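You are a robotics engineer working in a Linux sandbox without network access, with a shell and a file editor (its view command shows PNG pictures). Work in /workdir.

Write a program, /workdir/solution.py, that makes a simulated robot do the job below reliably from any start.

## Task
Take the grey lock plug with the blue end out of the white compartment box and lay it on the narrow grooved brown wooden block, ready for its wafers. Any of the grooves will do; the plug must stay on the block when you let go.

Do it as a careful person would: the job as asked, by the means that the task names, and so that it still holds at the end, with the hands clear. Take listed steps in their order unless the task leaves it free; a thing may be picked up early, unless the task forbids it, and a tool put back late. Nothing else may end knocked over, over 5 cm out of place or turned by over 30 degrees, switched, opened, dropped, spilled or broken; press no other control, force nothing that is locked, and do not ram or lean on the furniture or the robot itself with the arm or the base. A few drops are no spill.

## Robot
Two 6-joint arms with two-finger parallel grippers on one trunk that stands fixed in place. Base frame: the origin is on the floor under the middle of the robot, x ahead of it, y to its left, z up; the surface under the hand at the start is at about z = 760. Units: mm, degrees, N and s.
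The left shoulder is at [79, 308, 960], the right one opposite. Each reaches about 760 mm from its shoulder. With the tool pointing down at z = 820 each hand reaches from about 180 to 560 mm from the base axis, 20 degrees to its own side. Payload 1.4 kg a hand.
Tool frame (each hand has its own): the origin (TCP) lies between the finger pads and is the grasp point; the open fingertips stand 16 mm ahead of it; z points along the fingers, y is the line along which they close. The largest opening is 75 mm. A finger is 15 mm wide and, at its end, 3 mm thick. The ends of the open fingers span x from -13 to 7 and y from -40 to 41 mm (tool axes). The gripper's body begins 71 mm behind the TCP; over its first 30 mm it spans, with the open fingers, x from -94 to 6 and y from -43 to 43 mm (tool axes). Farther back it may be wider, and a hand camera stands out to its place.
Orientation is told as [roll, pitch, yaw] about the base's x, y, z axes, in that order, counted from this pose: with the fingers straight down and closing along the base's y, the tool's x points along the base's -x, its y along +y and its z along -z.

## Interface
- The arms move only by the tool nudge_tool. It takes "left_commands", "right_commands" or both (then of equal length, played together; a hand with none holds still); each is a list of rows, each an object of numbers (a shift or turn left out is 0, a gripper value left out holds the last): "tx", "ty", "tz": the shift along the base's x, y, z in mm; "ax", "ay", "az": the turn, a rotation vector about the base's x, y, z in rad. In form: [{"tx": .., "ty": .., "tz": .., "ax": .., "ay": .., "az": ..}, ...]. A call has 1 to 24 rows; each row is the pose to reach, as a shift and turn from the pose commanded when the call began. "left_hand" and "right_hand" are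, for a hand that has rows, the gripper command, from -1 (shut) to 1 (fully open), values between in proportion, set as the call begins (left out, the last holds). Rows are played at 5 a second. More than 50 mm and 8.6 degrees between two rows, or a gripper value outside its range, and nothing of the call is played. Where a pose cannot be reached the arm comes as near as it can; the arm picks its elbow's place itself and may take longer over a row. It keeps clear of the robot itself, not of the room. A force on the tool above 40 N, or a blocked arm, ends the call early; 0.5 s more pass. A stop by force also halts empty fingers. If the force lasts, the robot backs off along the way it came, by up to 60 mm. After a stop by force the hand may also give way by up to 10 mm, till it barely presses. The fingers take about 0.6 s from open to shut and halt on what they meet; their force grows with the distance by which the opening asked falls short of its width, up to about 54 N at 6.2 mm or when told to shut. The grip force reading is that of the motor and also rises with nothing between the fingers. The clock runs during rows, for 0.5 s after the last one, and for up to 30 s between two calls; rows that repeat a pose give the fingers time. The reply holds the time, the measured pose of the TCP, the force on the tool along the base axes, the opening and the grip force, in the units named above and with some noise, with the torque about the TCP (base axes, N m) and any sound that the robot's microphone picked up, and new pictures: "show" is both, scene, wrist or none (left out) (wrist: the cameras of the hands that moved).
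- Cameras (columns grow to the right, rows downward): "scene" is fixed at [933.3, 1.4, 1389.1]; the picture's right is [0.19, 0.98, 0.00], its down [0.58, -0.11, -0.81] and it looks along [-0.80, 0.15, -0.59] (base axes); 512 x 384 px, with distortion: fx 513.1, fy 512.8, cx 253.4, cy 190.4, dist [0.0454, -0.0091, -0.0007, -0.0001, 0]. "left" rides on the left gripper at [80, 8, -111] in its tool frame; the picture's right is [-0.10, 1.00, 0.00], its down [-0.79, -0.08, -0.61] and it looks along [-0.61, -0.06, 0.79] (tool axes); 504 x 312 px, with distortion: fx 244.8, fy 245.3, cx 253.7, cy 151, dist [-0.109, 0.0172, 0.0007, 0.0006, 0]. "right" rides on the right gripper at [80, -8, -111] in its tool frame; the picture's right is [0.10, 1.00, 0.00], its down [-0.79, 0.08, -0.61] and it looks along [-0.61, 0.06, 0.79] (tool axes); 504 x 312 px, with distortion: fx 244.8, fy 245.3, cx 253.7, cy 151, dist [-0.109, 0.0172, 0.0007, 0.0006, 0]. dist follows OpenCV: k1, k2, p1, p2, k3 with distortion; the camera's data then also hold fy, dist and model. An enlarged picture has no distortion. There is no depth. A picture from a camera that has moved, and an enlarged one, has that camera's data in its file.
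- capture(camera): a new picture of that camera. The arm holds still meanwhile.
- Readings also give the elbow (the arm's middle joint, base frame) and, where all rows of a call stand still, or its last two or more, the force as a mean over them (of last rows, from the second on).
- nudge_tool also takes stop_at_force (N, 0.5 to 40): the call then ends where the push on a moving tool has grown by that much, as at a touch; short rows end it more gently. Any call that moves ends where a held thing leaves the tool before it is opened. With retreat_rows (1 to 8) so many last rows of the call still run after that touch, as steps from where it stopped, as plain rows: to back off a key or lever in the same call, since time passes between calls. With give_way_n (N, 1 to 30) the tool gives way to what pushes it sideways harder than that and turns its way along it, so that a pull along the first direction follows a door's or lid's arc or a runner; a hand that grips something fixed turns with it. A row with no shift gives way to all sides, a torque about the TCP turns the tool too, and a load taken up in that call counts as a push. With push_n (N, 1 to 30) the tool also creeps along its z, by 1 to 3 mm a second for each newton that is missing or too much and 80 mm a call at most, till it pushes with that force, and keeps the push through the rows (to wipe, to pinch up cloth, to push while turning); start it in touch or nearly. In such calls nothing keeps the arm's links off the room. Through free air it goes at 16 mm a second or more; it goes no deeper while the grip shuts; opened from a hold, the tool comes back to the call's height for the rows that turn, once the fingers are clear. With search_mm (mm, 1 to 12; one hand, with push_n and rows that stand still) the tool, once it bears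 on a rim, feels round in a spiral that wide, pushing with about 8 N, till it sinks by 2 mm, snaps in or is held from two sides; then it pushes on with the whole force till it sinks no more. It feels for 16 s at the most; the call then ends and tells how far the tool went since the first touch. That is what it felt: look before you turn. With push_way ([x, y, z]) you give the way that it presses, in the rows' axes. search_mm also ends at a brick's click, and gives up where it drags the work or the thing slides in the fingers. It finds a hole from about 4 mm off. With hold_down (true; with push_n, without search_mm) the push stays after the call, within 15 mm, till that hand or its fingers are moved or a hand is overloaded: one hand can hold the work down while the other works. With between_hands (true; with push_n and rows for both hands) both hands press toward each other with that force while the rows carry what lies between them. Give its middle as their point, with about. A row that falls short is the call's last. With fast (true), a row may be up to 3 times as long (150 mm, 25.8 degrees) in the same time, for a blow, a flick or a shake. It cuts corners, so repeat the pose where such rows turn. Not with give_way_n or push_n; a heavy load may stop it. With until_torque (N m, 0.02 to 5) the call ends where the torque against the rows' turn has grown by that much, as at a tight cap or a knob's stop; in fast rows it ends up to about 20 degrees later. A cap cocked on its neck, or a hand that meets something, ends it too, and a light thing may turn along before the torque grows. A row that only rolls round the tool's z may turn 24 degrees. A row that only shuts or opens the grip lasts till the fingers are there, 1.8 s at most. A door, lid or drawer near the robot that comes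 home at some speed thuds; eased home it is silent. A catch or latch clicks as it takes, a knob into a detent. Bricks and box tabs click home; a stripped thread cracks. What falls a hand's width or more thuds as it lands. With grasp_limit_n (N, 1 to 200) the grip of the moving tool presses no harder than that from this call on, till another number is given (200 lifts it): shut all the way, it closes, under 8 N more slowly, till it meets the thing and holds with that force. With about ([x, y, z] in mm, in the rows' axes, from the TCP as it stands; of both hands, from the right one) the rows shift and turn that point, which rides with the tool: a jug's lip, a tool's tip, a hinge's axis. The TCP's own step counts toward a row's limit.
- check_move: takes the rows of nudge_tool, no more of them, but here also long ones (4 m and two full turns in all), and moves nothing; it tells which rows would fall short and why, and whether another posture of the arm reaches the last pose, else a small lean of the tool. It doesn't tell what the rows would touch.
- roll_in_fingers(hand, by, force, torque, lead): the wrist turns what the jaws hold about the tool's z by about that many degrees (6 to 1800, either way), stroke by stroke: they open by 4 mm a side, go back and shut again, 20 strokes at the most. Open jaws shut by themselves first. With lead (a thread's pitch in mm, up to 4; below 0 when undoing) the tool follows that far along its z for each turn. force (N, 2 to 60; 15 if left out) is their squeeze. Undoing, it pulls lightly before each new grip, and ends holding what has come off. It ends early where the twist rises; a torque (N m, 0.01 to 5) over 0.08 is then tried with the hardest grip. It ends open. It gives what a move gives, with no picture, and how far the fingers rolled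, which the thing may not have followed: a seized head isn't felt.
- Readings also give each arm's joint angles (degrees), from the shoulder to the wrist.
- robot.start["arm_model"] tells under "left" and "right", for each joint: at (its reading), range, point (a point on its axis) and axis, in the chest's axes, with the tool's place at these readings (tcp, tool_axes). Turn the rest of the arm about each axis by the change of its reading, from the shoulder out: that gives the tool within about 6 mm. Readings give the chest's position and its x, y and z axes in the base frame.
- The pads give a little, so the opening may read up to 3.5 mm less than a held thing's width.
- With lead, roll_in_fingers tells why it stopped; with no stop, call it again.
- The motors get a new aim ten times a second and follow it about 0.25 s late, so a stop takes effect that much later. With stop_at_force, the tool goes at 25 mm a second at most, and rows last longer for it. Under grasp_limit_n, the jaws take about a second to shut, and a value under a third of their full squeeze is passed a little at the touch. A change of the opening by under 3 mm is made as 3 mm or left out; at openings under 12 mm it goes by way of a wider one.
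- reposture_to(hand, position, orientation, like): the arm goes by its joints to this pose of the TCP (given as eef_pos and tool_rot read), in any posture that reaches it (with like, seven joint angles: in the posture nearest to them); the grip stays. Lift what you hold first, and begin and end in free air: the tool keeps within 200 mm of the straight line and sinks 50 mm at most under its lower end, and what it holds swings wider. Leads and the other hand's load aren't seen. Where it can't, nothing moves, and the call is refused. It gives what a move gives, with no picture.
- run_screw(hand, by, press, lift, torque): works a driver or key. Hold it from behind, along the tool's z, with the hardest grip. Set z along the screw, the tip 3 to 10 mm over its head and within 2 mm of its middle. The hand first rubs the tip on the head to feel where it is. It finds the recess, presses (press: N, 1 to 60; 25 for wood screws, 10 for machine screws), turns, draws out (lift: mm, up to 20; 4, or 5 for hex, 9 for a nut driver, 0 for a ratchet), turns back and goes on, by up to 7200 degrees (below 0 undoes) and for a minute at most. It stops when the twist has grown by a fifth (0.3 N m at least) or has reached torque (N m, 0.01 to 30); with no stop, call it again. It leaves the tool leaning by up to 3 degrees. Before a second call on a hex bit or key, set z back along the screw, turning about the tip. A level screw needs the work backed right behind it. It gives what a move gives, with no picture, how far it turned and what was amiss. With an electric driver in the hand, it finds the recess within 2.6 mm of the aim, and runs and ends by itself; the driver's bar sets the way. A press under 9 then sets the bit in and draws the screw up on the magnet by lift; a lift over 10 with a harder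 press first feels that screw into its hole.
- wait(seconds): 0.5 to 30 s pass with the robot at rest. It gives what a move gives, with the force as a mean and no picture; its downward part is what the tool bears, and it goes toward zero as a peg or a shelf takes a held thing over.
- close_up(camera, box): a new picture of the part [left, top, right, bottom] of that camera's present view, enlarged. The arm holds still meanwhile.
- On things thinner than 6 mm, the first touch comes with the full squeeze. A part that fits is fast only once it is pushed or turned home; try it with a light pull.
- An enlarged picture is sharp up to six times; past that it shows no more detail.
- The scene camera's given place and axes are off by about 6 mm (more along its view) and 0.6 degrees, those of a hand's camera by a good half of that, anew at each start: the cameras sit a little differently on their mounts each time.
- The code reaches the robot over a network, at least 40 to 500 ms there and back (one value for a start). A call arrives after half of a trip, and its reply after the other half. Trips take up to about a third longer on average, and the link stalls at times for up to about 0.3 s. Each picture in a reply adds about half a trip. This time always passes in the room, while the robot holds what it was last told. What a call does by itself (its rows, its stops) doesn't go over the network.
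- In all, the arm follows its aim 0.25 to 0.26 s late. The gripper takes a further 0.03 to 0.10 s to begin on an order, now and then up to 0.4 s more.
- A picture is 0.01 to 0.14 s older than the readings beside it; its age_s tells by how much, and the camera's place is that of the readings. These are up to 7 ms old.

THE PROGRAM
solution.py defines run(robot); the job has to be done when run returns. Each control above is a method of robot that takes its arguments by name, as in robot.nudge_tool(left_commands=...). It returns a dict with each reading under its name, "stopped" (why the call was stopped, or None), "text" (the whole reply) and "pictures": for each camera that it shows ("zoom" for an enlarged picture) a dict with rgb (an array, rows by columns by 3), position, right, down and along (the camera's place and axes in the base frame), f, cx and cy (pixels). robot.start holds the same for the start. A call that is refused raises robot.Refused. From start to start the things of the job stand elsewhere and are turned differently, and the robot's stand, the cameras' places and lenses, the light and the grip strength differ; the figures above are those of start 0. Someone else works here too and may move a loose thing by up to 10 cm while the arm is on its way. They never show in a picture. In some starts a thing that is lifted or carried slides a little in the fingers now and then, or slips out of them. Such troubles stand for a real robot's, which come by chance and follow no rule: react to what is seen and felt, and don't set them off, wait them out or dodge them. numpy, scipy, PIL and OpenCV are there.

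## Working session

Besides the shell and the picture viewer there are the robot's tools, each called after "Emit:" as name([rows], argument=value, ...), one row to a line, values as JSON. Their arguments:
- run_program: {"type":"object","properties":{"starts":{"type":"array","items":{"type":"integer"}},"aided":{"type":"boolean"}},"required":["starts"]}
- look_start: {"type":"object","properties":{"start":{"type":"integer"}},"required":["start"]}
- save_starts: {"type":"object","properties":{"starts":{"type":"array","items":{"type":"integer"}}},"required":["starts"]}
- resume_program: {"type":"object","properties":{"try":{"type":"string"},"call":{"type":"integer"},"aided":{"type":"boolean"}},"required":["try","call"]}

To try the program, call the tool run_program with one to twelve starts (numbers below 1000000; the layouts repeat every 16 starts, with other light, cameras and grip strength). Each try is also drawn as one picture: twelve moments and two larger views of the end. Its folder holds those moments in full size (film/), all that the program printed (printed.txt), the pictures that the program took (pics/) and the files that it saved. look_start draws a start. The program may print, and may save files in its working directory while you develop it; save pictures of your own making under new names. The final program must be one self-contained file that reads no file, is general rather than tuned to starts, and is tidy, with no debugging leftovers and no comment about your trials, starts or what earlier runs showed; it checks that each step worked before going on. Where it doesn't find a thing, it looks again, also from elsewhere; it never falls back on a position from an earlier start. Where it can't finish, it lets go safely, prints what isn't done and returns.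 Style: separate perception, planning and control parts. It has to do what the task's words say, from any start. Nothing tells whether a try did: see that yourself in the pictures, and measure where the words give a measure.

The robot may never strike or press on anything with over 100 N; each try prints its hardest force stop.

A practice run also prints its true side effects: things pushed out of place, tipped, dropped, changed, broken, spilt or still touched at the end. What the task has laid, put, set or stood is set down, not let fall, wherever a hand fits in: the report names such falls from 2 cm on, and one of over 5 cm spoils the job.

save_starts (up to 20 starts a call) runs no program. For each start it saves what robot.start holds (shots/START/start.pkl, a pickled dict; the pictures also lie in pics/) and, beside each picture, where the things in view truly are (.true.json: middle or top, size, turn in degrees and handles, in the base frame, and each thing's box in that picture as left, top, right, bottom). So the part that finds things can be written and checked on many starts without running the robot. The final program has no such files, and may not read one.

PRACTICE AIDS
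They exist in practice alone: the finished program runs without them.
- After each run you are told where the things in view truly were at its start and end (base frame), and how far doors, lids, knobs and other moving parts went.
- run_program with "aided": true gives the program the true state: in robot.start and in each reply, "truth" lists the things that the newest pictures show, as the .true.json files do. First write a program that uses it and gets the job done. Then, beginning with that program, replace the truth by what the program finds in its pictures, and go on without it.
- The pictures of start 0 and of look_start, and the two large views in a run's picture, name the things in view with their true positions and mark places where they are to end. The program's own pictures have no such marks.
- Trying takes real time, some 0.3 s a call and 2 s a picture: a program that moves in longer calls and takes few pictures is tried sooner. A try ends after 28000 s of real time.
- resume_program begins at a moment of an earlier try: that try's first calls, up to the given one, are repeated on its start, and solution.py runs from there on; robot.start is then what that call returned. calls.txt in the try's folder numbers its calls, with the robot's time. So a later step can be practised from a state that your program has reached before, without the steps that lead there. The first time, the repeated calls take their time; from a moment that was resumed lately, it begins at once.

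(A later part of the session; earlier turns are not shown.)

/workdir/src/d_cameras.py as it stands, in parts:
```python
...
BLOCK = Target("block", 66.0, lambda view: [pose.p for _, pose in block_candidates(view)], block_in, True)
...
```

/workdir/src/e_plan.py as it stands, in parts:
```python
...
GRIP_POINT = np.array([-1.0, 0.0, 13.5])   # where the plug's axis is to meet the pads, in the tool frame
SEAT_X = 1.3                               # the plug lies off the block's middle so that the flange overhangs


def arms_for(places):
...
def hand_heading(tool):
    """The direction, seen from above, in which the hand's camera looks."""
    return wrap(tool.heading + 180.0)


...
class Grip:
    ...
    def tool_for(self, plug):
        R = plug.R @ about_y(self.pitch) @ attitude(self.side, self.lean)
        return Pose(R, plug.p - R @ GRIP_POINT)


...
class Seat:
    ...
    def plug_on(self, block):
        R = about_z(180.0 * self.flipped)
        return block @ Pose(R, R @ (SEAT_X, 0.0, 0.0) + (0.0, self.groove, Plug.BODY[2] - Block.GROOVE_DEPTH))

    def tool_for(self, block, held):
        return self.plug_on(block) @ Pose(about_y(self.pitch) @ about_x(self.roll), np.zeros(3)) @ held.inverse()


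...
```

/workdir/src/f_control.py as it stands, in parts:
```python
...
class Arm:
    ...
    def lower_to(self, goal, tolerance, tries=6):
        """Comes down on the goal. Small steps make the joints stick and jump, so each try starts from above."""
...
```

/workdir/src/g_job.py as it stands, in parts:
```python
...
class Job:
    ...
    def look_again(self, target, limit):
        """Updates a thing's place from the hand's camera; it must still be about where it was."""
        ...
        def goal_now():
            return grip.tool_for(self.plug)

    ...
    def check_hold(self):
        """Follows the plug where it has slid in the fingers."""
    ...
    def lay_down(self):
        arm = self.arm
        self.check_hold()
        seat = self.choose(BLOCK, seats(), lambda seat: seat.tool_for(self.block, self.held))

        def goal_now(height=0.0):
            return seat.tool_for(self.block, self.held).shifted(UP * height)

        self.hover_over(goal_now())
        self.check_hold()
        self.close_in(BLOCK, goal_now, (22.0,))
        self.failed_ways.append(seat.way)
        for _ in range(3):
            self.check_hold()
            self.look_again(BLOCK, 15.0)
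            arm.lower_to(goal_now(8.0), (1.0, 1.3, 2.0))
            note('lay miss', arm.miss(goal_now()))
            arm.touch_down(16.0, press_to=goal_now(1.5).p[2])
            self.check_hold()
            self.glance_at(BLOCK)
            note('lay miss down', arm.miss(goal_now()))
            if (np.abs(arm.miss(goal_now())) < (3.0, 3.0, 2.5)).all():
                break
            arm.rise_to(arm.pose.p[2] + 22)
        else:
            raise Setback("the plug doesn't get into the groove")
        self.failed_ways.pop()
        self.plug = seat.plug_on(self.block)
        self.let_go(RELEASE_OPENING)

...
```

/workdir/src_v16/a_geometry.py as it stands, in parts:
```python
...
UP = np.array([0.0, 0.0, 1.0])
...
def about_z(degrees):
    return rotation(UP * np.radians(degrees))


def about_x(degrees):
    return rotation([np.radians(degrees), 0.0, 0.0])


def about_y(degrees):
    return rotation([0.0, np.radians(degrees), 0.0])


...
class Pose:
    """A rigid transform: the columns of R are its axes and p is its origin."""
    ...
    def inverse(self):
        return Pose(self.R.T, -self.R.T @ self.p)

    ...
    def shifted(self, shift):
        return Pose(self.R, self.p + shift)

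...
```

```bash
cd /workdir && cat src/a_geometry.py src/b_vision.py
```

```text
from dataclasses import dataclass

import cv2
import numpy as np
from scipy import ndimage
from scipy.spatial.transform import Rotation

# ---------------------------------------------------------------------------
# Geometry
# ---------------------------------------------------------------------------

BENCH_Z = 760.0
UP = np.array([0.0, 0.0, 1.0])
FINGERS_DOWN = np.diag([-1.0, 1.0, -1.0])


def unit(v):
    return v / np.maximum(np.linalg.norm(v, axis=-1, keepdims=True), 1e-9)


def rotation(vector):
    return Rotation.from_rotvec(vector).as_matrix()


def rotation_vector(matrix):
    return Rotation.from_matrix(matrix).as_rotvec()


def about_z(degrees):
    return rotation(UP * np.radians(degrees))


def about_x(degrees):
    return rotation([np.radians(degrees), 0.0, 0.0])


def about_y(degrees):
    return rotation([0.0, np.radians(degrees), 0.0])


def wrap(degrees):
    return (degrees + 180.0) % 360.0 - 180.0


def bearing(vector):
    return np.degrees(np.arctan2(vector[1], vector[0]))


class Pose:
    """A rigid transform: the columns of R are its axes and p is its origin."""

    def __init__(self, R, p):
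        self.R = np.asarray(R, float)
        self.p = np.asarray(p, float)

    def __matmul__(self, other):
        return Pose(self.R @ other.R, self.apply(other.p))

    def inverse(self):
        return Pose(self.R.T, -self.R.T @ self.p)

    def apply(self, points):
        return np.asarray(points, float) @ self.R.T + self.p

    def shifted(self, shift):
        return Pose(self.R, self.p + shift)

    def toward(self, other, share):
        turn = rotation_vector(other.R @ self.R.T)
        return Pose(rotation(turn * share) @ self.R, self.p + (other.p - self.p) * share)

    def rolled_like(self, other):
        """This pose, turned about its x axis so that its z axis is nearest to the other's."""
        x = self.R[:, 0]
        y = unit(np.cross(other.R[:, 2], x))
        return Pose(np.column_stack([x, y, np.cross(x, y)]), self.p)

    def angle_to(self, other):
        return np.degrees(np.linalg.norm(rotation_vector(other.R @ self.R.T)))

    @property
    def heading(self):
        """Direction of the x axis seen from above, in degrees."""
        return bearing(self.R[:, 0])


ORIGIN = Pose(np.eye(3), np.zeros(3))


# ---------------------------------------------------------------------------
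# Perception: pictures, shapes and the fitting of shapes to pictures
# ---------------------------------------------------------------------------

def camera_pose(picture):
    axes = np.column_stack([picture["right"], picture["down"], picture["along"]])
    return Pose(Rotation.from_matrix(axes).as_matrix(), picture["position"])


class View:
    """A picture with its camera. Colours are log ratios, which shadows hardly change."""

    LIGHT, BLUE, RED = 0, 1, 2

    def __init__(self, picture, pose=None):
        self.pose = pose or camera_pose(picture)
        self.focal = np.array([picture["f"], picture.get("fy", picture["f"])], float)
        self.centre = np.array([picture["cx"], picture["cy"]], float)
        self.radial = np.asarray(picture.get("dist", (0.0, 0.0)), float)[:2]
        self.rgb = np.asarray(picture["rgb"], np.float32)
        self.size = np.array(self.rgb.shape[1::-1])
        red, green, blue = cv2.split(np.log(cv2.GaussianBlur(self.rgb, (0, 0), 0.7) + 10.0))
        self.colours = cv2.merge([(red + green + blue) / 3, blue - red, red - green])
        self.covered = np.zeros(self.rgb.shape[:2], np.uint8)

    def _spread(self, flat):
        r2 = np.minimum((flat ** 2).sum(-1, keepdims=True), 2.5)
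        return 1 + self.radial[0] * r2 + self.radial[1] * r2 ** 2

    def project(self, points):
        local = (points - self.pose.p) @ self.pose.R
        flat = local[..., :2] / np.maximum(local[..., 2:], 1.0)
        return flat * self._spread(flat) * self.focal + self.centre

    def ray(self, pixel):
        bent = flat = (np.asarray(pixel, float) - self.centre) / self.focal
        for _ in range(8):
            flat = bent / self._spread(flat)
        return unit(self.pose.R @ np.append(flat, 1.0))

    def point_at_height(self, pixel, z):
        ray = self.ray(pixel)
        return self.pose.p + ray * (z - self.pose.p[2]) / min(ray[2], -0.05)

    def scale_at(self, point):
        """Pixels per millimetre."""
        return self.focal[0] / max((point - self.pose.p) @ self.pose.R[:, 2], 1.0)

    def cover(self, convex_parts, margin=3):
        """Marks what these parts (each a set of corner points) hide."""
        for corners in convex_parts:
            hull = cv2.convexHull(np.clip(self.project(corners), -9000, 9000).astype(np.int32))
            cv2.fillConvexPoly(self.covered, hull, 1)
            cv2.polylines(self.covered, [hull], True, 1, 2 * margin)

    def shows(self, pixels):
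        inside = ((pixels > 1) & (pixels < self.size - 2)).all(-1)
        index = np.clip(np.rint(pixels), 0, self.size - 1).astype(int)
        return inside & (self.covered[index[..., 1], index[..., 0]] == 0)

    def sample(self, pixels):
        grid = pixels.reshape(-1, pixels.shape[-2], 2).astype(np.float32)
        values = cv2.remap(self.colours, grid, None, cv2.INTER_LINEAR, borderMode=cv2.BORDER_REPLICATE)
        return values.reshape(pixels.shape[:-1] + (3,))


SAMPLES = 7
CHANCE_SUPPORT = 0.25
ANY_EDGE = (1.0, 0.5, 1.0)
GREY_EDGE = (0.5, 1.2, 1.0)
BLUE_EDGE = (0.0, 0.3, 0.0)


def line_pieces(start, end, count):
    """Cuts a straight edge into pieces of SAMPLES points each, sparing its very ends."""
    share = np.linspace(0.06, 0.94, count * SAMPLES)[:, None]
    return (np.asarray(start) * (1 - share) + np.asarray(end) * share).reshape(count, SAMPLES, 3)


class Shape:
    """A solid with known edges. edges() gives its pieces and the colour weights of each."""

    def unhidden(self, points, eye):
        steps = np.r_[0.3, 0.6, 1:8:0.75, 8:36:2.0][:, None]
        along = points[..., None, :] + unit(eye - points)[..., None, :] * steps
        return ~self.contains(along).any(-1)


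class Block(Shape):
    """Origin in the middle of the ribs' tops; x along the grooves, y along the block, z up."""

    WIDTH, LENGTH, HEIGHT = 22.0, 100.0, 18.0
    GROOVE_WIDTH, GROOVE_DEPTH, PITCH = 12.8, 6.5, 30.0
    BEVEL = 0.3
    REST_Z = BENCH_Z + HEIGHT

    def __init__(self):
        w, half, floor = self.WIDTH / 2 - self.BEVEL, self.LENGTH / 2 - self.BEVEL, -self.GROOVE_DEPTH
        self.grooves = np.array([-self.PITCH, 0.0, self.PITCH])
        walls = (self.grooves[:, None] + np.array([-1, 1]) * (self.GROOVE_WIDTH / 2 + self.BEVEL)).ravel()
        self.ribs = np.r_[-half, walls, half].reshape(4, 2)
        pieces = []
        for low, high in self.ribs:
            pieces += [line_pieces((-w, y, 0), (w, y, 0), 2) for y in (low, high)]
            pieces += [line_pieces((x, low, 0), (x, high, 0), 1) for x in (-w, w)]
        for low, high in walls.reshape(3, 2):
            pieces += [line_pieces((x, low, floor), (x, high, floor), 1) for x in (-w, w)]
        foot = -self.HEIGHT
        for side in (-1, 1):
            pieces.append(line_pieces((side * w, -half, foot), (side * w, half, foot), 5))
            pieces.append(line_pieces((-w, side * half, foot), (w, side * half, foot), 1))
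            pieces += [line_pieces((x, side * half, foot), (x, side * half, 0), 1) for x in (-w, w)]
        self.pieces = np.concatenate(pieces)

    def edges(self, eye):
        return self.pieces, np.tile(ANY_EDGE, (len(self.pieces), 1))

    def contains(self, points):
        x, y, z = np.moveaxis(points, -1, 0)
        skin = self.BEVEL + 0.05
        off_groove = np.abs(np.abs(np.abs(y) - self.PITCH / 2) - self.PITCH / 2)
        top = np.where(off_groove < self.GROOVE_WIDTH / 2 + skin, -self.GROOVE_DEPTH, 0.0)
        return ((np.abs(x) < self.WIDTH / 2 - skin) & (np.abs(y) < self.LENGTH / 2 - skin)
                & (z > -self.HEIGHT - 9) & (z < top - 0.05))


class Plug(Shape):
    """Origin in its middle; x along its axis toward the blue flange. Its parts: from x, to x, radius."""

    FLANGE = (12.75, 15.9, 7.4)
    BODY = (-11.7, 12.75, 6.3)
    NECK = (-13.65, -11.7, 4.15)
    STUB = (-16.5, -13.65, 2.2)
    CHAMFER = 0.35
    SLOT_EDGES = (-9.35, -4.72, -2.15, 2.5, 5.05, 9.68)
    REST_Z = BENCH_Z + 9.0

    def __init__(self, flange_only=False, slots_at=None):
        """slots_at: by how many degrees the wafer slots are rolled off the top; None leaves them out."""
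        self.flange_only, self.slots_at = flange_only, slots_at

    def hull(self):
        ends, radius = (self.STUB[0], self.FLANGE[1]), self.FLANGE[2]
        return np.array([about_x(angle) @ (x, radius, 0.0) for x in ends for angle in range(0, 360, 45)])

    def edges(self, eye):
        toward = np.arctan2(eye[2], eye[1])
        edges = []

        def ring(x, radius, angles):
            return np.stack(np.broadcast_arrays(x, radius * np.cos(angles), radius * np.sin(angles)), -1)

        def half_seen(radius):
            return np.arccos(min(radius / np.hypot(eye[1], eye[2]), 0.9))

        def arc(x, radius, near, count):
            middle, half = (toward, half_seen(radius)) if near else (toward + np.pi, np.pi - half_seen(radius))
            return ring(x, radius, middle + half * np.linspace(-0.9, 0.9, count * SAMPLES)).reshape(count, -1, 3)

        def sides(low, high, radius, count):
            angles = toward + half_seen(radius) * np.array([-1, 1])
            return np.concatenate([line_pieces(ring(low, radius, a), ring(high, radius, a), count) for a in angles])

        low, high, radius = self.FLANGE
        edges += [(sides(*self.FLANGE, 1), BLUE_EDGE), (arc(low - 0.1, self.BODY[2], True, 5), BLUE_EDGE),
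                  (arc(low, radius, eye[0] > low, 5), BLUE_EDGE), (arc(high, radius, eye[0] < high, 5), BLUE_EDGE)]
        if not self.flange_only:
            edges.append((sides(*self.BODY, 5), GREY_EDGE))
            for (low, _, radius), count in ((self.BODY, 4), (self.NECK, 3)):
                edges.append((arc(low - self.CHAMFER, radius - self.CHAMFER, True, count), ANY_EDGE))
                if eye[0] < low:
                    edges.append((arc(low, radius, False, count), GREY_EDGE))
        if self.slots_at is not None:
            angles = np.radians(90 + self.slots_at + np.linspace(-33, 33, 2 * SAMPLES)).reshape(2, SAMPLES)
            angles += np.pi * (np.cos(angles.mean() - toward) < 0)
            edges += [(ring(x, self.BODY[2], angles), ANY_EDGE) for x in self.SLOT_EDGES]
        return (np.concatenate([pieces for pieces, _ in edges]),
                np.concatenate([np.tile(weight, (len(pieces), 1)) for pieces, weight in edges]))

    def contains(self, points):
        x, off_axis = points[..., 0], np.hypot(points[..., 1], points[..., 2])
        return np.any([(x > low + 0.05) & (x < high - 0.05) & (off_axis < radius - 0.1)
                       for low, high, radius in (self.FLANGE, self.BODY, self.NECK, self.STUB)], axis=0)


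class Fingers(Shape):
    """Both fingers at a given opening, in the tool frame."""

    # Cuts across a finger: z, its least x, and how far its inner and outer faces lie beyond the opening.
    CUTS = ((16.0, -4.9, 0.0, 2.7), (-11.5, -32.0, 1.1, 7.65),
            (-35.0, -53.0, 1.6, 17.5), (-52.0, -92.0, 2.0, 24.0))
    FLAT_X = 7.0

    def __init__(self, opening):
        self.corners = np.array([[[(x, side * (opening / 2 + out), z) for x in (self.FLAT_X, least) for out in faces]
                                  for z, least, *faces in self.CUTS] for side in (-1, 1)])

    def parts(self):
        """The fingers and the gripper's body as convex parts."""
        body = np.array([(x, y, z) for x in (-94, 10) for y in (-55, 55) for z in (-100, -56)], float)
        return [body] + [finger[k:k + 2].reshape(-1, 3) for finger in self.corners for k in range(3)]

    def edges(self, eye):
        pieces = []
        for finger in self.corners:
            flat_in, flat_out, back_in = (finger[:, k] for k in range(3))
            pieces += [line_pieces(flat_in[0], flat_out[0], 1)] * 2
            pieces += [line_pieces(flat_in[0], back_in[0], 2), line_pieces(back_in[0], back_in[1], 4),
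                       line_pieces(flat_out[0], flat_out[1], 4), line_pieces(flat_out[1], flat_out[2], 4)]
        pieces = np.concatenate(pieces)
        return pieces, np.tile(ANY_EDGE, (len(pieces), 1))

    def unhidden(self, points, eye):
        return np.ones(points.shape[:-1], bool)


@dataclass
class Fit:
    """support: how well the visible edges match, from 0 to 1. seen: the share of the edges that is in view."""

    pose: Pose
    support: float
    seen: float

    @property
    def merit(self):
        return (self.support - CHANCE_SUPPORT) * self.seen


def edge_evidence(view, shape, pose, reach):
    """Looks across each visible edge piece, up to reach pixels, for the likeliest edge.

    Gives per piece: its middle, its normal in the picture, the edge's offset and how clear it is;
    and the share of the shape's visible outline that the picture shows.
    """
    eye = pose.inverse().apply(view.pose.p)
    pieces, weights = shape.edges(eye)
    points = pose.apply(pieces)
    pixels = view.project(points)
    facing = shape.unhidden(pieces, eye)
    usable = facing & view.shows(pixels)
    keep = usable.sum(1) >= 4
    if keep.sum() < 5:
        return None
    seen = keep.sum() / max((facing.sum(1) >= 4).sum(), 1)
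    points, pixels, usable, weights = points[keep], pixels[keep], usable[keep], weights[keep]
    normals = unit(np.gradient(pixels, axis=1))[..., ::-1] * (1, -1)
    step = max(0.5, reach / 12)
    offsets = np.arange(-np.ceil((reach + 2) / step), np.ceil((reach + 2) / step) + 1) * step
    across = view.sample(pixels[:, :, None] + normals[:, :, None] * offsets[:, None])
    share = usable / usable.sum(1, keepdims=True)
    profile = np.einsum("gk,gksc->gsc", share, across)
    slope = ndimage.gaussian_filter1d(profile, max(0.8 / step, 0.8), axis=1, order=1, mode="nearest")
    strength = np.linalg.norm(slope * weights[:, None], axis=2) / step
    before, here, after = strength[:, :-2], strength[:, 1:-1], strength[:, 2:]
    clarity = here / (here + 0.03) * ((here >= before) & (here > after))
    best = np.argmax(clarity * np.exp(-2.0 * (offsets[1:-1] / reach) ** 2), axis=1)
    rows = np.arange(len(best))
    a, b, c = before[rows, best], here[rows, best], after[rows, best]
    offset = offsets[1:-1][best] + step * np.clip(0.5 * (a - c) / np.minimum(a - 2 * b + c, -1e-9), -1, 1)
    middle = np.einsum("gk,gkc->gc", share, points)
    return middle, unit(np.einsum("gk,gkc->gc", share, normals)), offset, clarity[rows, best], seen


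def fit_shape(sightings, guess, spread, reaches):
    """Moves a shape till its edges lie on those in the pictures.

    sightings: pairs of a view and the shape as it was then.
    spread: how far the guess may be off, along (mm) and about (degrees) the shape's own axes.
    reaches: how far to look for edges in each round, in mm.
    """
    prior = np.diag(1 / np.r_[spread[:3], np.radians(spread[3:])] ** 2)
    pose = guess
    for reach in reaches:
        rows, errors, clarity, seen = [], [], [], 0.0
        for view, shape in sightings:
            scale = view.scale_at(pose.p)
            found = edge_evidence(view, shape, pose, max(reach * scale, 1.5))
            if found is None:
                continue
            middle, normal, offset, clear, share = found
            moves = np.concatenate([np.broadcast_to(pose.R.T, (len(middle), 3, 3)),
                                    np.cross(pose.R.T, (middle - pose.p)[:, None]) / 10], axis=1)
            flow = (view.project(middle[:, None] + 0.1 * moves) - view.project(middle)[:, None]) / 0.1
            rows.append(np.einsum("gmc,gc->gm", flow, normal) * (1, 1, 1, 10, 10, 10) / scale)
            errors.append(offset / scale)
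            clarity.append(clear)
            seen = max(seen, share)
        if not rows:
            return Fit(guess, 0.0, 0.0)
        rows, errors, clarity = np.concatenate(rows), np.concatenate(errors), np.concatenate(clarity)
        pixel = 1 / max(view.scale_at(pose.p) for view, _ in sightings)
        noise = max(0.3 * reach, 0.5 * pixel, 0.12)
        drift = np.r_[pose.R.T @ (guess.p - pose.p), rotation_vector(pose.R.T @ guess.R)]
        change = np.zeros(6)
        for trust in (3.0, 2.0, 1.3, 1.0):
            weight = clarity / (1 + ((errors - rows @ change) / (trust * noise)) ** 2) / noise ** 2
            change = np.linalg.solve((rows.T * weight) @ rows + prior, (rows.T * weight) @ errors + prior @ drift)
        pose = pose @ Pose(rotation(change[3:]), change[:3])
    miss = (errors - rows @ change) / max(0.35, 0.9 * pixel)
    return Fit(pose, float(np.mean(clarity * np.exp(-0.5 * miss ** 2))), seen)
```

```bash
cd /workdir && cat src/c_detect.py src/d_cameras.py hook.py summ.sh show.sh
```

```text
# ---------------------------------------------------------------------------
# Perception: finding the plug and the block
# ---------------------------------------------------------------------------

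WORK_AREA = np.array([[120.0, -520.0], [680.0, 520.0]])
COARSE = (4.0, 3.0, 2.0, 1.5, 1.0)
FINE = (1.2, 0.8, 0.6, 0.5, 0.5)
UPRIGHT = np.cos(np.radians(16.0))


def in_work_area(point):
    return bool(((point[:2] > WORK_AREA[0]) & (point[:2] < WORK_AREA[1])).all())


def brownness(colours):
    return colours[..., View.RED] - 0.4 * colours[..., View.BLUE]


def block_candidates(view, count=3):
    """Places where a block-sized bar is browner than all round it: (score, pose), best first."""
    cell, height = 2.0, Block.REST_Z - 5
    xs, ys = (np.arange(low - 60, high + 60, cell) for low, high in WORK_AREA.T)
    ground = np.stack(np.broadcast_arrays(xs, ys[:, None], height), -1)
    valid = view.shows(view.project(ground)) & ((ground - view.pose.p) @ view.pose.R[:, 2] > 50)
    if valid.sum() < 500:
        return []
    crop = ndimage.find_objects(valid.astype(int))[0]
    ground, valid = ground[crop], valid[crop]
    brown = brownness(view.sample(view.project(ground)))
    brown = np.maximum(brown, np.percentile(brown[valid], 40))
    layers = np.dstack([brown * valid, valid]).astype(np.float32)
    rows, columns = valid.shape
    side = int(np.hypot(rows, columns))

    # Patches in the block's axes as (middle, size): four on the block and six round it.
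    patches = [((0, y), (18, 26)) for y in (-36, -12, 12, 36)]
    patches += [((x, y), (10, 50)) for x in (-24, 24) for y in (-24, 24)]
    patches += [((0, y), (18, 10)) for y in (-62, 62)]
    best, best_heading = np.full(valid.shape, -1.0), np.zeros(valid.shape)
    for heading in range(0, 180, 6):
        turn = cv2.getRotationMatrix2D((columns / 2, rows / 2), heading, 1.0)
        turn[:, 2] += (side - columns) / 2, (side - rows) / 2
        turned = cv2.warpAffine(layers, turn, (side, side))
        means = {}
        for size in {size for _, size in patches}:
            total, cover = cv2.split(cv2.blur(turned, (int(size[0] / cell), int(size[1] / cell))))
            means[size] = np.where(cover > 0.3, total / np.maximum(cover, 0.3), np.nan)
        levels = np.array([np.roll(means[size], (-int(y / cell), -int(x / cell)), (0, 1))
                           for (x, y), size in patches])
        inside, outside = levels[:4], levels[4:]
        known = ~np.isnan(outside)
        usual = np.nansum(outside, 0) / np.maximum(known.sum(0, dtype=np.float32), 1)
        brownest = np.where(known, outside, usual).max(0)
        score = (inside.min(0) - (brownest + usual) / 2) + (inside.mean(0) - usual)
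        score = np.where(known.sum(0) >= 4, np.nan_to_num(score, nan=-1.0), -1.0).astype(np.float32)
        score = cv2.warpAffine(score, turn, (columns, rows), flags=cv2.WARP_INVERSE_MAP | cv2.INTER_LINEAR)
        best_heading[score > best] = heading
        best = np.maximum(best, score)
    peaks = np.argwhere((best == ndimage.maximum_filter(best, 25)) & (best > 0.1))
    found = [(best[i, j], Pose(about_z(best_heading[i, j]), ground[i, j] + 5 * UP)) for i, j in peaks]
    return sorted((item for item in found if in_work_area(item[1].p)), key=lambda item: -item[0])[:count]


def rib_patterns(view, count=9):
    """Poses at which the outlines of the ribs' tops show in a close-up, best first."""
    template = np.zeros((111, 31), np.float32)
    for low, high in np.rint(Block().ribs + 55).astype(int):
        template[[low, high], 5:26] += 1
        template[low:high + 1, [4, 26]] -= 1
    template = cv2.GaussianBlur(template, (0, 0), 1.2)
    half = 110
    steps = np.arange(-half, half, 1.0)
    found = []
    for height in Block.REST_Z + np.array([-12.0, 0.0, 12.0]):
        middle = view.point_at_height(view.size / 2, height)
        pixels = view.project(middle + np.stack(np.broadcast_arrays(steps, steps[:, None], 0.0), -1))
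        dy, dx = np.gradient(cv2.GaussianBlur(view.sample(pixels), (0, 0), 0.7) * ANY_EDGE, axis=(0, 1))
        # The edges' directions as doubled angles, so that light-dark and dark-light count alike.
        slant = ((dx + 1j * dy) ** 2).sum(-1)
        slant *= ndimage.binary_erosion(view.shows(pixels)) / (np.abs(slant) + 0.03 ** 2)
        for heading in range(0, 180, 4):
            R = about_z(heading)
            lined_up = -(slant * np.exp(-2j * np.radians(heading))).real.astype(np.float32)
            turned = cv2.warpAffine(lined_up, cv2.getRotationMatrix2D((half, half), heading, 1.0), lined_up.shape)
            score = cv2.filter2D(turned, -1, template, borderType=cv2.BORDER_CONSTANT)
            for _ in range(2):
                row, column = np.unravel_index(score.argmax(), score.shape)
                found.append((score[row, column], Pose(R, middle + R @ (steps[column], steps[row], 0.0))))
                score[max(row - 8, 0):row + 9] = score.min()
    poses = []
    for _, pose in sorted(found, key=lambda item: -item[0]):
        if len(poses) < count and all(np.linalg.norm(pose.p - other.p) > 6 for other in poses):
            poses.append(pose)
    return poses


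def looks_like_wood(view, pose):
    """Whether a block at this pose is browner than the bench round it, glare and shadows apart."""
    top = [(x, y, -3.0) for x in np.linspace(-8, 8, 5) for y in np.linspace(-48, 48, 25)]
    bench = [(x, y, -Block.HEIGHT) for x in (-42, -34, 34, 42) for y in np.linspace(-60, 60, 9)]
    levels = []
    for points, percent in ((top, 65), (bench, 50)):
        pixels = view.project(pose.apply(points))
        if view.shows(pixels).sum() < 4:
            return False
        levels.append(np.percentile(brownness(view.sample(pixels[None]))[0, view.shows(pixels)], percent))
    return bool(levels[0] - levels[1] > 0.1)


def ranked_fits(sightings, guesses, spread, reaches):
    return sorted((fit_shape(sightings, guess, spread, reaches) for guess in guesses), key=lambda fit: -fit.merit)


def best_of_fits(sightings, guesses, spread):
    rough = ranked_fits(sightings, guesses, spread, COARSE)
    return ranked_fits(sightings, [fit.pose for fit in rough[:3]], spread, FINE)


def block_in(view, expected=None):
    """The block's pose in a close-up, or None. Less of it need show if it is just where expected."""
    sightings, spread = [(view, Block())], (12, 12, 12, 4, 4, 6)
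    fit = best_of_fits(sightings, rib_patterns(view), spread)[0]
    guesses = [fit.pose.shifted(fit.pose.R[:, 1] * Block.PITCH * grooves) for grooves in (-2, -1, 0, 1, 2)]
    fit = best_of_fits(sightings, guesses + ([] if expected is None else [expected]), spread)[0]
    in_place = expected is not None and np.linalg.norm(fit.pose.p - expected.p) < 12
    found = fit.support > (0.4 if in_place else 0.5) and fit.seen > 0.35 and fit.pose.R[2, 2] > UPRIGHT
    return fit if found and looks_like_wood(view, fit.pose) else None


def flange_candidates(view, count=4):
    """Small spots that are much bluer than all round them: (score, place), best first."""
    blue = 0.3 * view.colours[..., View.BLUE] - view.colours[..., View.RED]
    middle = view.point_at_height(view.size / 2, Plug.REST_Z)
    size = int(np.clip(22 * view.scale_at(middle), 13, 201)) | 1
    rise = blue - cv2.morphologyEx(blue, cv2.MORPH_OPEN, np.ones((size, size), np.uint8))
    score = cv2.GaussianBlur(np.minimum(rise, blue - np.median(blue) - 0.1), (0, 0), size / 25)
    found = []
    for row, column in np.argwhere((score == ndimage.maximum_filter(score, size)) & (score > 0.2)):
        parts, _ = ndimage.label(score > min(0.6 * score[row, column], 0.45))
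        pixel = np.argwhere(parts == parts[row, column]).mean(0)[::-1]
        place = view.point_at_height(pixel, Plug.REST_Z + 2)
        if in_work_area(place):
            found.append((score[row, column], place))
    return sorted(found, key=lambda item: -item[0])[:count]


def best_plug_fit(view, guesses, spread):
    """The wafer slots settle the plug's size in the picture, and so its distance. It may lie rolled."""
    fits = [ranked_fits([(view, Plug(slots_at=roll))], guesses, spread, FINE)[0] for roll in (0, 60, -60)]
    return max(fits, key=lambda fit: fit.merit)


def plug_in(view, expected=None):
    """The pose of a lying plug in a close-up, or None. The flange is fitted first, then the rest."""
    spread, pivot = (10, 10, 10, 0.1, 3, 10), np.array([np.mean(Plug.FLANGE[:2]), 0.0, 0.0])
    for score, place in flange_candidates(view, 2):
        if score < 0.5:
            break
        sight = unit(place - view.pose.p)
        if expected is not None and np.linalg.norm(np.cross(expected.p - place, sight)) < 30:
            place = place + sight * ((expected.apply(pivot + 3 * UP) - place) @ sight)
        axes = [about_z(heading) @ about_y(-2) for heading in range(0, 360, 30)]
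        guesses = [Pose(R, place - R @ (pivot + 3 * UP)) for R in axes]
        flanges = ranked_fits([(view, Plug(flange_only=True))], guesses, (4, 4, 4, 0.1, 1, 10), (4, 2.5, 1.5, 1))
        guesses = [fit.pose @ Pose(R, pivot - R @ pivot) for fit in flanges[:3]
                   for R in map(about_z, range(-15, 16, 6))]
        fit = ranked_fits([(view, Plug())], guesses, spread, (1.2, 0.8, 0.6))[0]
        guesses = [fit.pose.shifted(sight * depth) for depth in range(-24, 17, 4)]
        guesses += [fit.pose.shifted(unit(np.cross(sight, fit.pose.R[:, 0])) * aside) for aside in (-4, -2, 2, 4)]
        fit = best_plug_fit(view, guesses, spread)
        if fit.support > 0.5 and fit.seen > 0.6:
            return fit
    return None


def held_plug_in(view, expected):
    """The pose of the plug between the fingers, where it can only have slid across the pads; or None."""
    shifts = [(y, z) for y in (-8, -4, 0, 4, 8) for z in (-6, -3, 0, 3)]
    guesses = [expected.shifted(expected.R @ (0, y, z)) for y, z in shifts]
    spread = (1, 3, 3, 0.02, 0.02, 0.02)
    rough = ranked_fits([(view, Plug())], guesses, spread, COARSE)
    fit = best_plug_fit(view, [expected] + [fit.pose for fit in rough[:3]], spread)
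    return fit if fit.support > 0.4 else None


def lies_in_groove(plug, block):
    local = block.inverse() @ plug
    x, y, z = local.p
    return bool(abs(x) < 8 and np.abs(y - Block().grooves).min() < 3 and abs(z) < 6 and abs(local.R[1, 0]) < 0.2)


def fingers_in(sightings, sight_axes):
    """Where the fingers really are, in the tool frame that the camera's data imply; or None."""
    steps = (-4.5, 0.0, 4.5)
    guesses = [ORIGIN.shifted(sight_axes @ (a, b, c)) for a in steps for b in steps for c in steps]
    fit = best_of_fits(sightings, guesses, (4, 4, 4, 0.4, 0.4, 0.4))[0]
    return fit if fit.support > 0.65 else None


# ---------------------------------------------------------------------------
# Perception: the cameras
# ---------------------------------------------------------------------------

class Camera:
    """A camera that stands still."""

    def __init__(self, robot, name):
        self.robot, self.name = robot, name
        self.first = robot.start["pictures"][name]

    def pose(self):
        return camera_pose(self.first)

    def view_of(self, picture):
        return View(picture)

    def whole(self):
        return self.view_of(self.robot.capture(camera=self.name)["pictures"][self.name])

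    def enlarge(self, point, radius):
        """An enlarged picture of a ball round this point, or None where that is out of sight."""
        lens = View(self.first, self.pose())
        middle = lens.project(point)
        if (point - lens.pose.p) @ lens.pose.R[:, 2] < 40 or not lens.shows(middle):
            return None
        size = lens.size * np.clip(2 * radius * lens.scale_at(point) / lens.size[1], 1 / 6, 0.9)
        corner = np.clip(middle - size / 2, 0, lens.size - size)
        box = [int(round(edge)) for edge in np.r_[corner, corner + size]]
        return self.robot.close_up(camera=self.name, box=box)["pictures"]["zoom"]

    def close_up(self, point, radius):
        picture = self.enlarge(point, radius)
        return picture and self.view_of(picture)


class HandCamera(Camera):
    """A camera on a hand. What it finds is placed relative to the fingers, whatever the arm's errors."""

    def __init__(self, robot, arm):
        super().__init__(robot, arm.side)
        self.arm = arm
        self.told_mount = tool_pose(robot.start, arm.side).inverse() @ camera_pose(self.first)
        self.mount = self.told_mount
        self.finger_sightings = []

    def pose(self):
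        return self.arm.pose @ self.mount

    def view_of(self, picture):
        self.arm.pose = camera_pose(picture) @ self.told_mount.inverse()
        view = View(picture, self.pose())
        view.cover([self.arm.pose.apply(part) for part in Fingers(self.arm.opening).parts()])
        return view

    def calibrate(self):
        """Corrects the mount by the outline of the open fingers. Tells whether that was clear."""
        picture = self.enlarge(self.arm.pose.apply((7.0, 0.0, 0.0)), 38.0)
        if picture is None:
            return False
        self.finger_sightings.append((View(picture, self.told_mount), Fingers(self.arm.opening)))
        fit = fingers_in(self.finger_sightings[-2:], self.told_mount.R)
        if fit:
            self.mount = fit.pose.inverse() @ self.told_mount
        return fit is not None


@dataclass
class Target:
    """A kind of thing to look for."""

    name: str
    radius: float
    candidates: callable
    fit_in: callable
    reversible: bool = False


PLUG = Target("plug", 27.0, lambda view: [place for _, place in flange_candidates(view, 3)], plug_in)
BLOCK = Target("block", 66.0, lambda view: [pose.p for _, pose in block_candidates(view)], block_in, True)


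def look_at(target, camera, place, expected=None, hidden_by=()):
    """The thing's pose in a close-up of this place, or None."""
    view = camera.close_up(place, target.radius)
    if view is None:
        return None
    view.cover(hidden_by)
    fit = target.fit_in(view, expected)
    if fit is None:
        return None
    turned_round = target.reversible and expected is not None and fit.pose.R[:, 0] @ expected.R[:, 0] < 0
    return Pose(fit.pose.R @ about_z(180.0 * turned_round), fit.pose.p)


def look_for(target, camera, expected=None, hidden_by=()):
    """The thing's pose if this camera sees it anywhere from where it is, or None."""
    def places():
        if expected is not None:
            yield expected.p
        yield from target.candidates(camera.whole())

    for place in places():
        pose = look_at(target, camera, place, expected, hidden_by)
        if pose is not None and np.linalg.norm(pose.p - place) > 0.5 * target.radius:
            pose = look_at(target, camera, pose.p, pose, hidden_by)
        if pose is not None:
            return pose
    return None




# ===== development hook =====
import pickle as _pickle, traceback as _tb
_LOG=[]; _TXT=[]
def _fmt(x):
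    if isinstance(x,Pose): return f"{x.p.round(1).tolist()} {Rotation.from_matrix(x.R).as_euler('xyz',degrees=True).round(1).tolist()}"
    if isinstance(x,Fit): return f"fit {x.support:.2f} {x.seen:.2f} {_fmt(x.pose)}"
    if isinstance(x,np.ndarray): return str(x.round(1).tolist())
    if isinstance(x,(float,np.floating)): return f"{x:.2f}"
    return str(x)
_N=[0]
def note(*a): _TXT.append(f"[{_N[0]}] "+' '.join(_fmt(x) for x in a))
def _spy(name,f):
    def g(view,*a,**k):
        r=f(view,*a,**k); note(name,r)
        if isinstance(view,View):
            _LOG.append((_N[0],name,dict(rgb=view.rgb.astype(np.uint8),R=view.pose.R,p=view.pose.p,focal=view.focal,centre=view.centre,radial=view.radial,covered=np.packbits(view.covered)),
                [(x.R,x.p) if isinstance(x,Pose) else x if isinstance(x,(int,float,type(None))) else None for x in a], r and (r.pose.R,r.pose.p,r.support)))
        return r
    return g
PLUG.fit_in=_spy('plug',PLUG.fit_in); BLOCK.fit_in=_spy('block',BLOCK.fit_in); fingers_in=_spy('fingers',fingers_in)
for _n in ('held_plug_in','seated_plug_in','box_in'):
    if _n in globals(): globals()[_n]=_spy(_n,globals()[_n])
_view_of=HandCamera.view_of
def _vo(self,picture):
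    v=_view_of(self,picture); _LOG.append((_N[0],'view',dict(picture),(self.arm.pose.R,self.arm.pose.p,self.mount.R,self.mount.p,self.arm.opening),None)); return v
HandCamera.view_of=_vo
class _Robot:
    def __init__(s,r): s._r=r; s.start=r.start; s.Refused=r.Refused
    def __getattr__(s,n):
        f=getattr(s._r,n)
        def g(**k):
            _N[0]+=1; r=f(**k)
            if n=='nudge_tool':
                side='right' if 'right_commands' in k else 'left'; last=k[side+'_commands'][-1]
                _TXT.append(f"[{_N[0]}]   mv {side[0]} n={len(k[side+'_commands'])} d={[round(last[a],1) for a in('tx','ty','tz')]} {dict((a,b) for a,b in k.items() if 'commands' not in a) or ''} -> {r[side+'_eef_pos']} {r[side+'_tool_rot']} F{r[side+'_force']} o={r[side+'_opening']} g={r[side+'_gripper_force']} {r['stopped'] or ''} {'SHORT' if 'reach' in r['text'] else ''} {[l for l in r['text'].splitlines() if 'sound' in l or 'heard' in l] or ''}")
            if n=='check_move': _TXT.append(f"[{_N[0]}]   chk {r['text'][:110]}")
            for t in r.get('truth') or []:
                if t['name'] in('lock plug','grooved block') and r.get('pictures'): _TXT.append(f"[{_N[0]}]     true {t['name']} {t['centre']} {t['yaw']} {t['tilt']}")
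            return r
        return g
_run=run
def run(robot):
    try: _run(_Robot(robot))
    except Exception: _TXT.append(_tb.format_exc()); print('CRASH',_tb.format_exc()[-300:])
    finally:
        open('log.txt','w').write('\n'.join(_TXT)+'\n'); _pickle.dump(_LOG,open('log.pkl','wb'))
#!/bin/bash
for d in /workdir/runs/$1_start*; do echo "== $(basename $d) calls $(tail -1 $d/log.txt | cut -d']' -f1)"; grep -E "SETBACK|first miss|grasp miss|grip |touch error|lay miss|seat |Error|SHORT|None" $d/log.txt | sed 's/Seat(groove=//;s/flipped=//;s/pitch=//;s/roll=//' | cut -c1-130 | tr '\n' '|' | cut -c1-${2:-700}; echo; done
#!/bin/bash
# show.sh run from to
awk -v a=$2 -v b=$3 '{n=substr($1,2)+0; if(n<a||n>b)next} /true grooved/{k=$5$6$7$8; if(k==p)next; p=k} /true lock/{k2=$5$6$7$8$9; if(k2==p2)next; p2=k2} {print}' /workdir/runs/$1/log.txt | sed 's/, /,/g;s/  */ /g;s/right_hand//' | cut -c1-150
```

```bash
cd /workdir && rm -rf src_v19 && cp -r src src_v19 && python - <<'EOF'
import re
p='src/e_plan.py'; s=open(p).read()
s=s.replace("""SEAT_X = 1.3                               # the plug lies off the block's middle so that the flange overhangs
""","""SEAT_X = 1.3                               # the plug lies off the block's middle so that the flange overhangs
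SEAT_AIM = Pose(np.eye(3), (-0.9, 0, 0))   # the hand's camera sees the groove this much nearer than it is
""")
s=s.replace("""        return self.plug_on(block) @ Pose(about_y(self.pitch) @ about_x(self.roll), np.zeros(3)) @ held.inverse()
""","""        off_level = Pose(about_y(self.pitch) @ about_x(self.roll), np.zeros(3))
        return self.plug_on(block) @ off_level @ held.inverse() @ SEAT_AIM
""")
open(p,'w').write(s)
p='src/g_job.py'; s=open(p).read()
s=s.replace("""        def goal_now(height=0.0):
            return seat.tool_for(self.block, self.held).shifted(UP * height)
""","""        def goal_now(height=0.0, ahead=0.0):
            goal = seat.tool_for(self.block, self.held)
            return goal.shifted(about_z(hand_heading(goal)) @ (ahead, 0.0, height))
""")
s=s.replace("""        for _ in range(3):
            self.check_hold()
            self.look_again(BLOCK, 15.0)
            arm.lower_to(goal_now(8.0), (1.0, 1.3, 2.0))
""","""        for ahead in (0.0, 1.3, -1.3):
            self.check_hold()
            self.look_again(BLOCK, 15.0)
            arm.lower_to(goal_now(8.0, ahead), (1.0, 1.3, 2.0))
""")
s=s.replace("< (3.0, 3.0, 2.5)).all()","< (3.0, 4.5, 2.5)).all()")
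open(p,'w').write(s)
EOF
./build.sh; diff -r src src_v19
```

```text
1271 solution.py
diff -r src/e_plan.py src_v19/e_plan.py
16d15
< SEAT_AIM = Pose(np.eye(3), (-0.9, 0, 0))   # the hand's camera sees the groove this much nearer than it is
86,87c85
<         off_level = Pose(about_y(self.pitch) @ about_x(self.roll), np.zeros(3))
<         return self.plug_on(block) @ off_level @ held.inverse() @ SEAT_AIM
---
>         return self.plug_on(block) @ Pose(about_y(self.pitch) @ about_x(self.roll), np.zeros(3)) @ held.inverse()
diff -r src/g_job.py src_v19/g_job.py
190,192c190,191
<         def goal_now(height=0.0, ahead=0.0):
<             goal = seat.tool_for(self.block, self.held)
<             return goal.shifted(about_z(hand_heading(goal)) @ (ahead, 0.0, height))
---
>         def goal_now(height=0.0):
>             return seat.tool_for(self.block, self.held).shifted(UP * height)
198c197
<         for ahead in (0.0, 1.3, -1.3):
---
>         for _ in range(3):
201c200
<             arm.lower_to(goal_now(8.0, ahead), (1.0, 1.3, 2.0))
---
>             arm.lower_to(goal_now(8.0), (1.0, 1.3, 2.0))
207c206
<             if (np.abs(arm.miss(goal_now())) < (3.0, 4.5, 2.5)).all():
---
>             if (np.abs(arm.miss(goal_now())) < (3.0, 3.0, 2.5)).all():
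```

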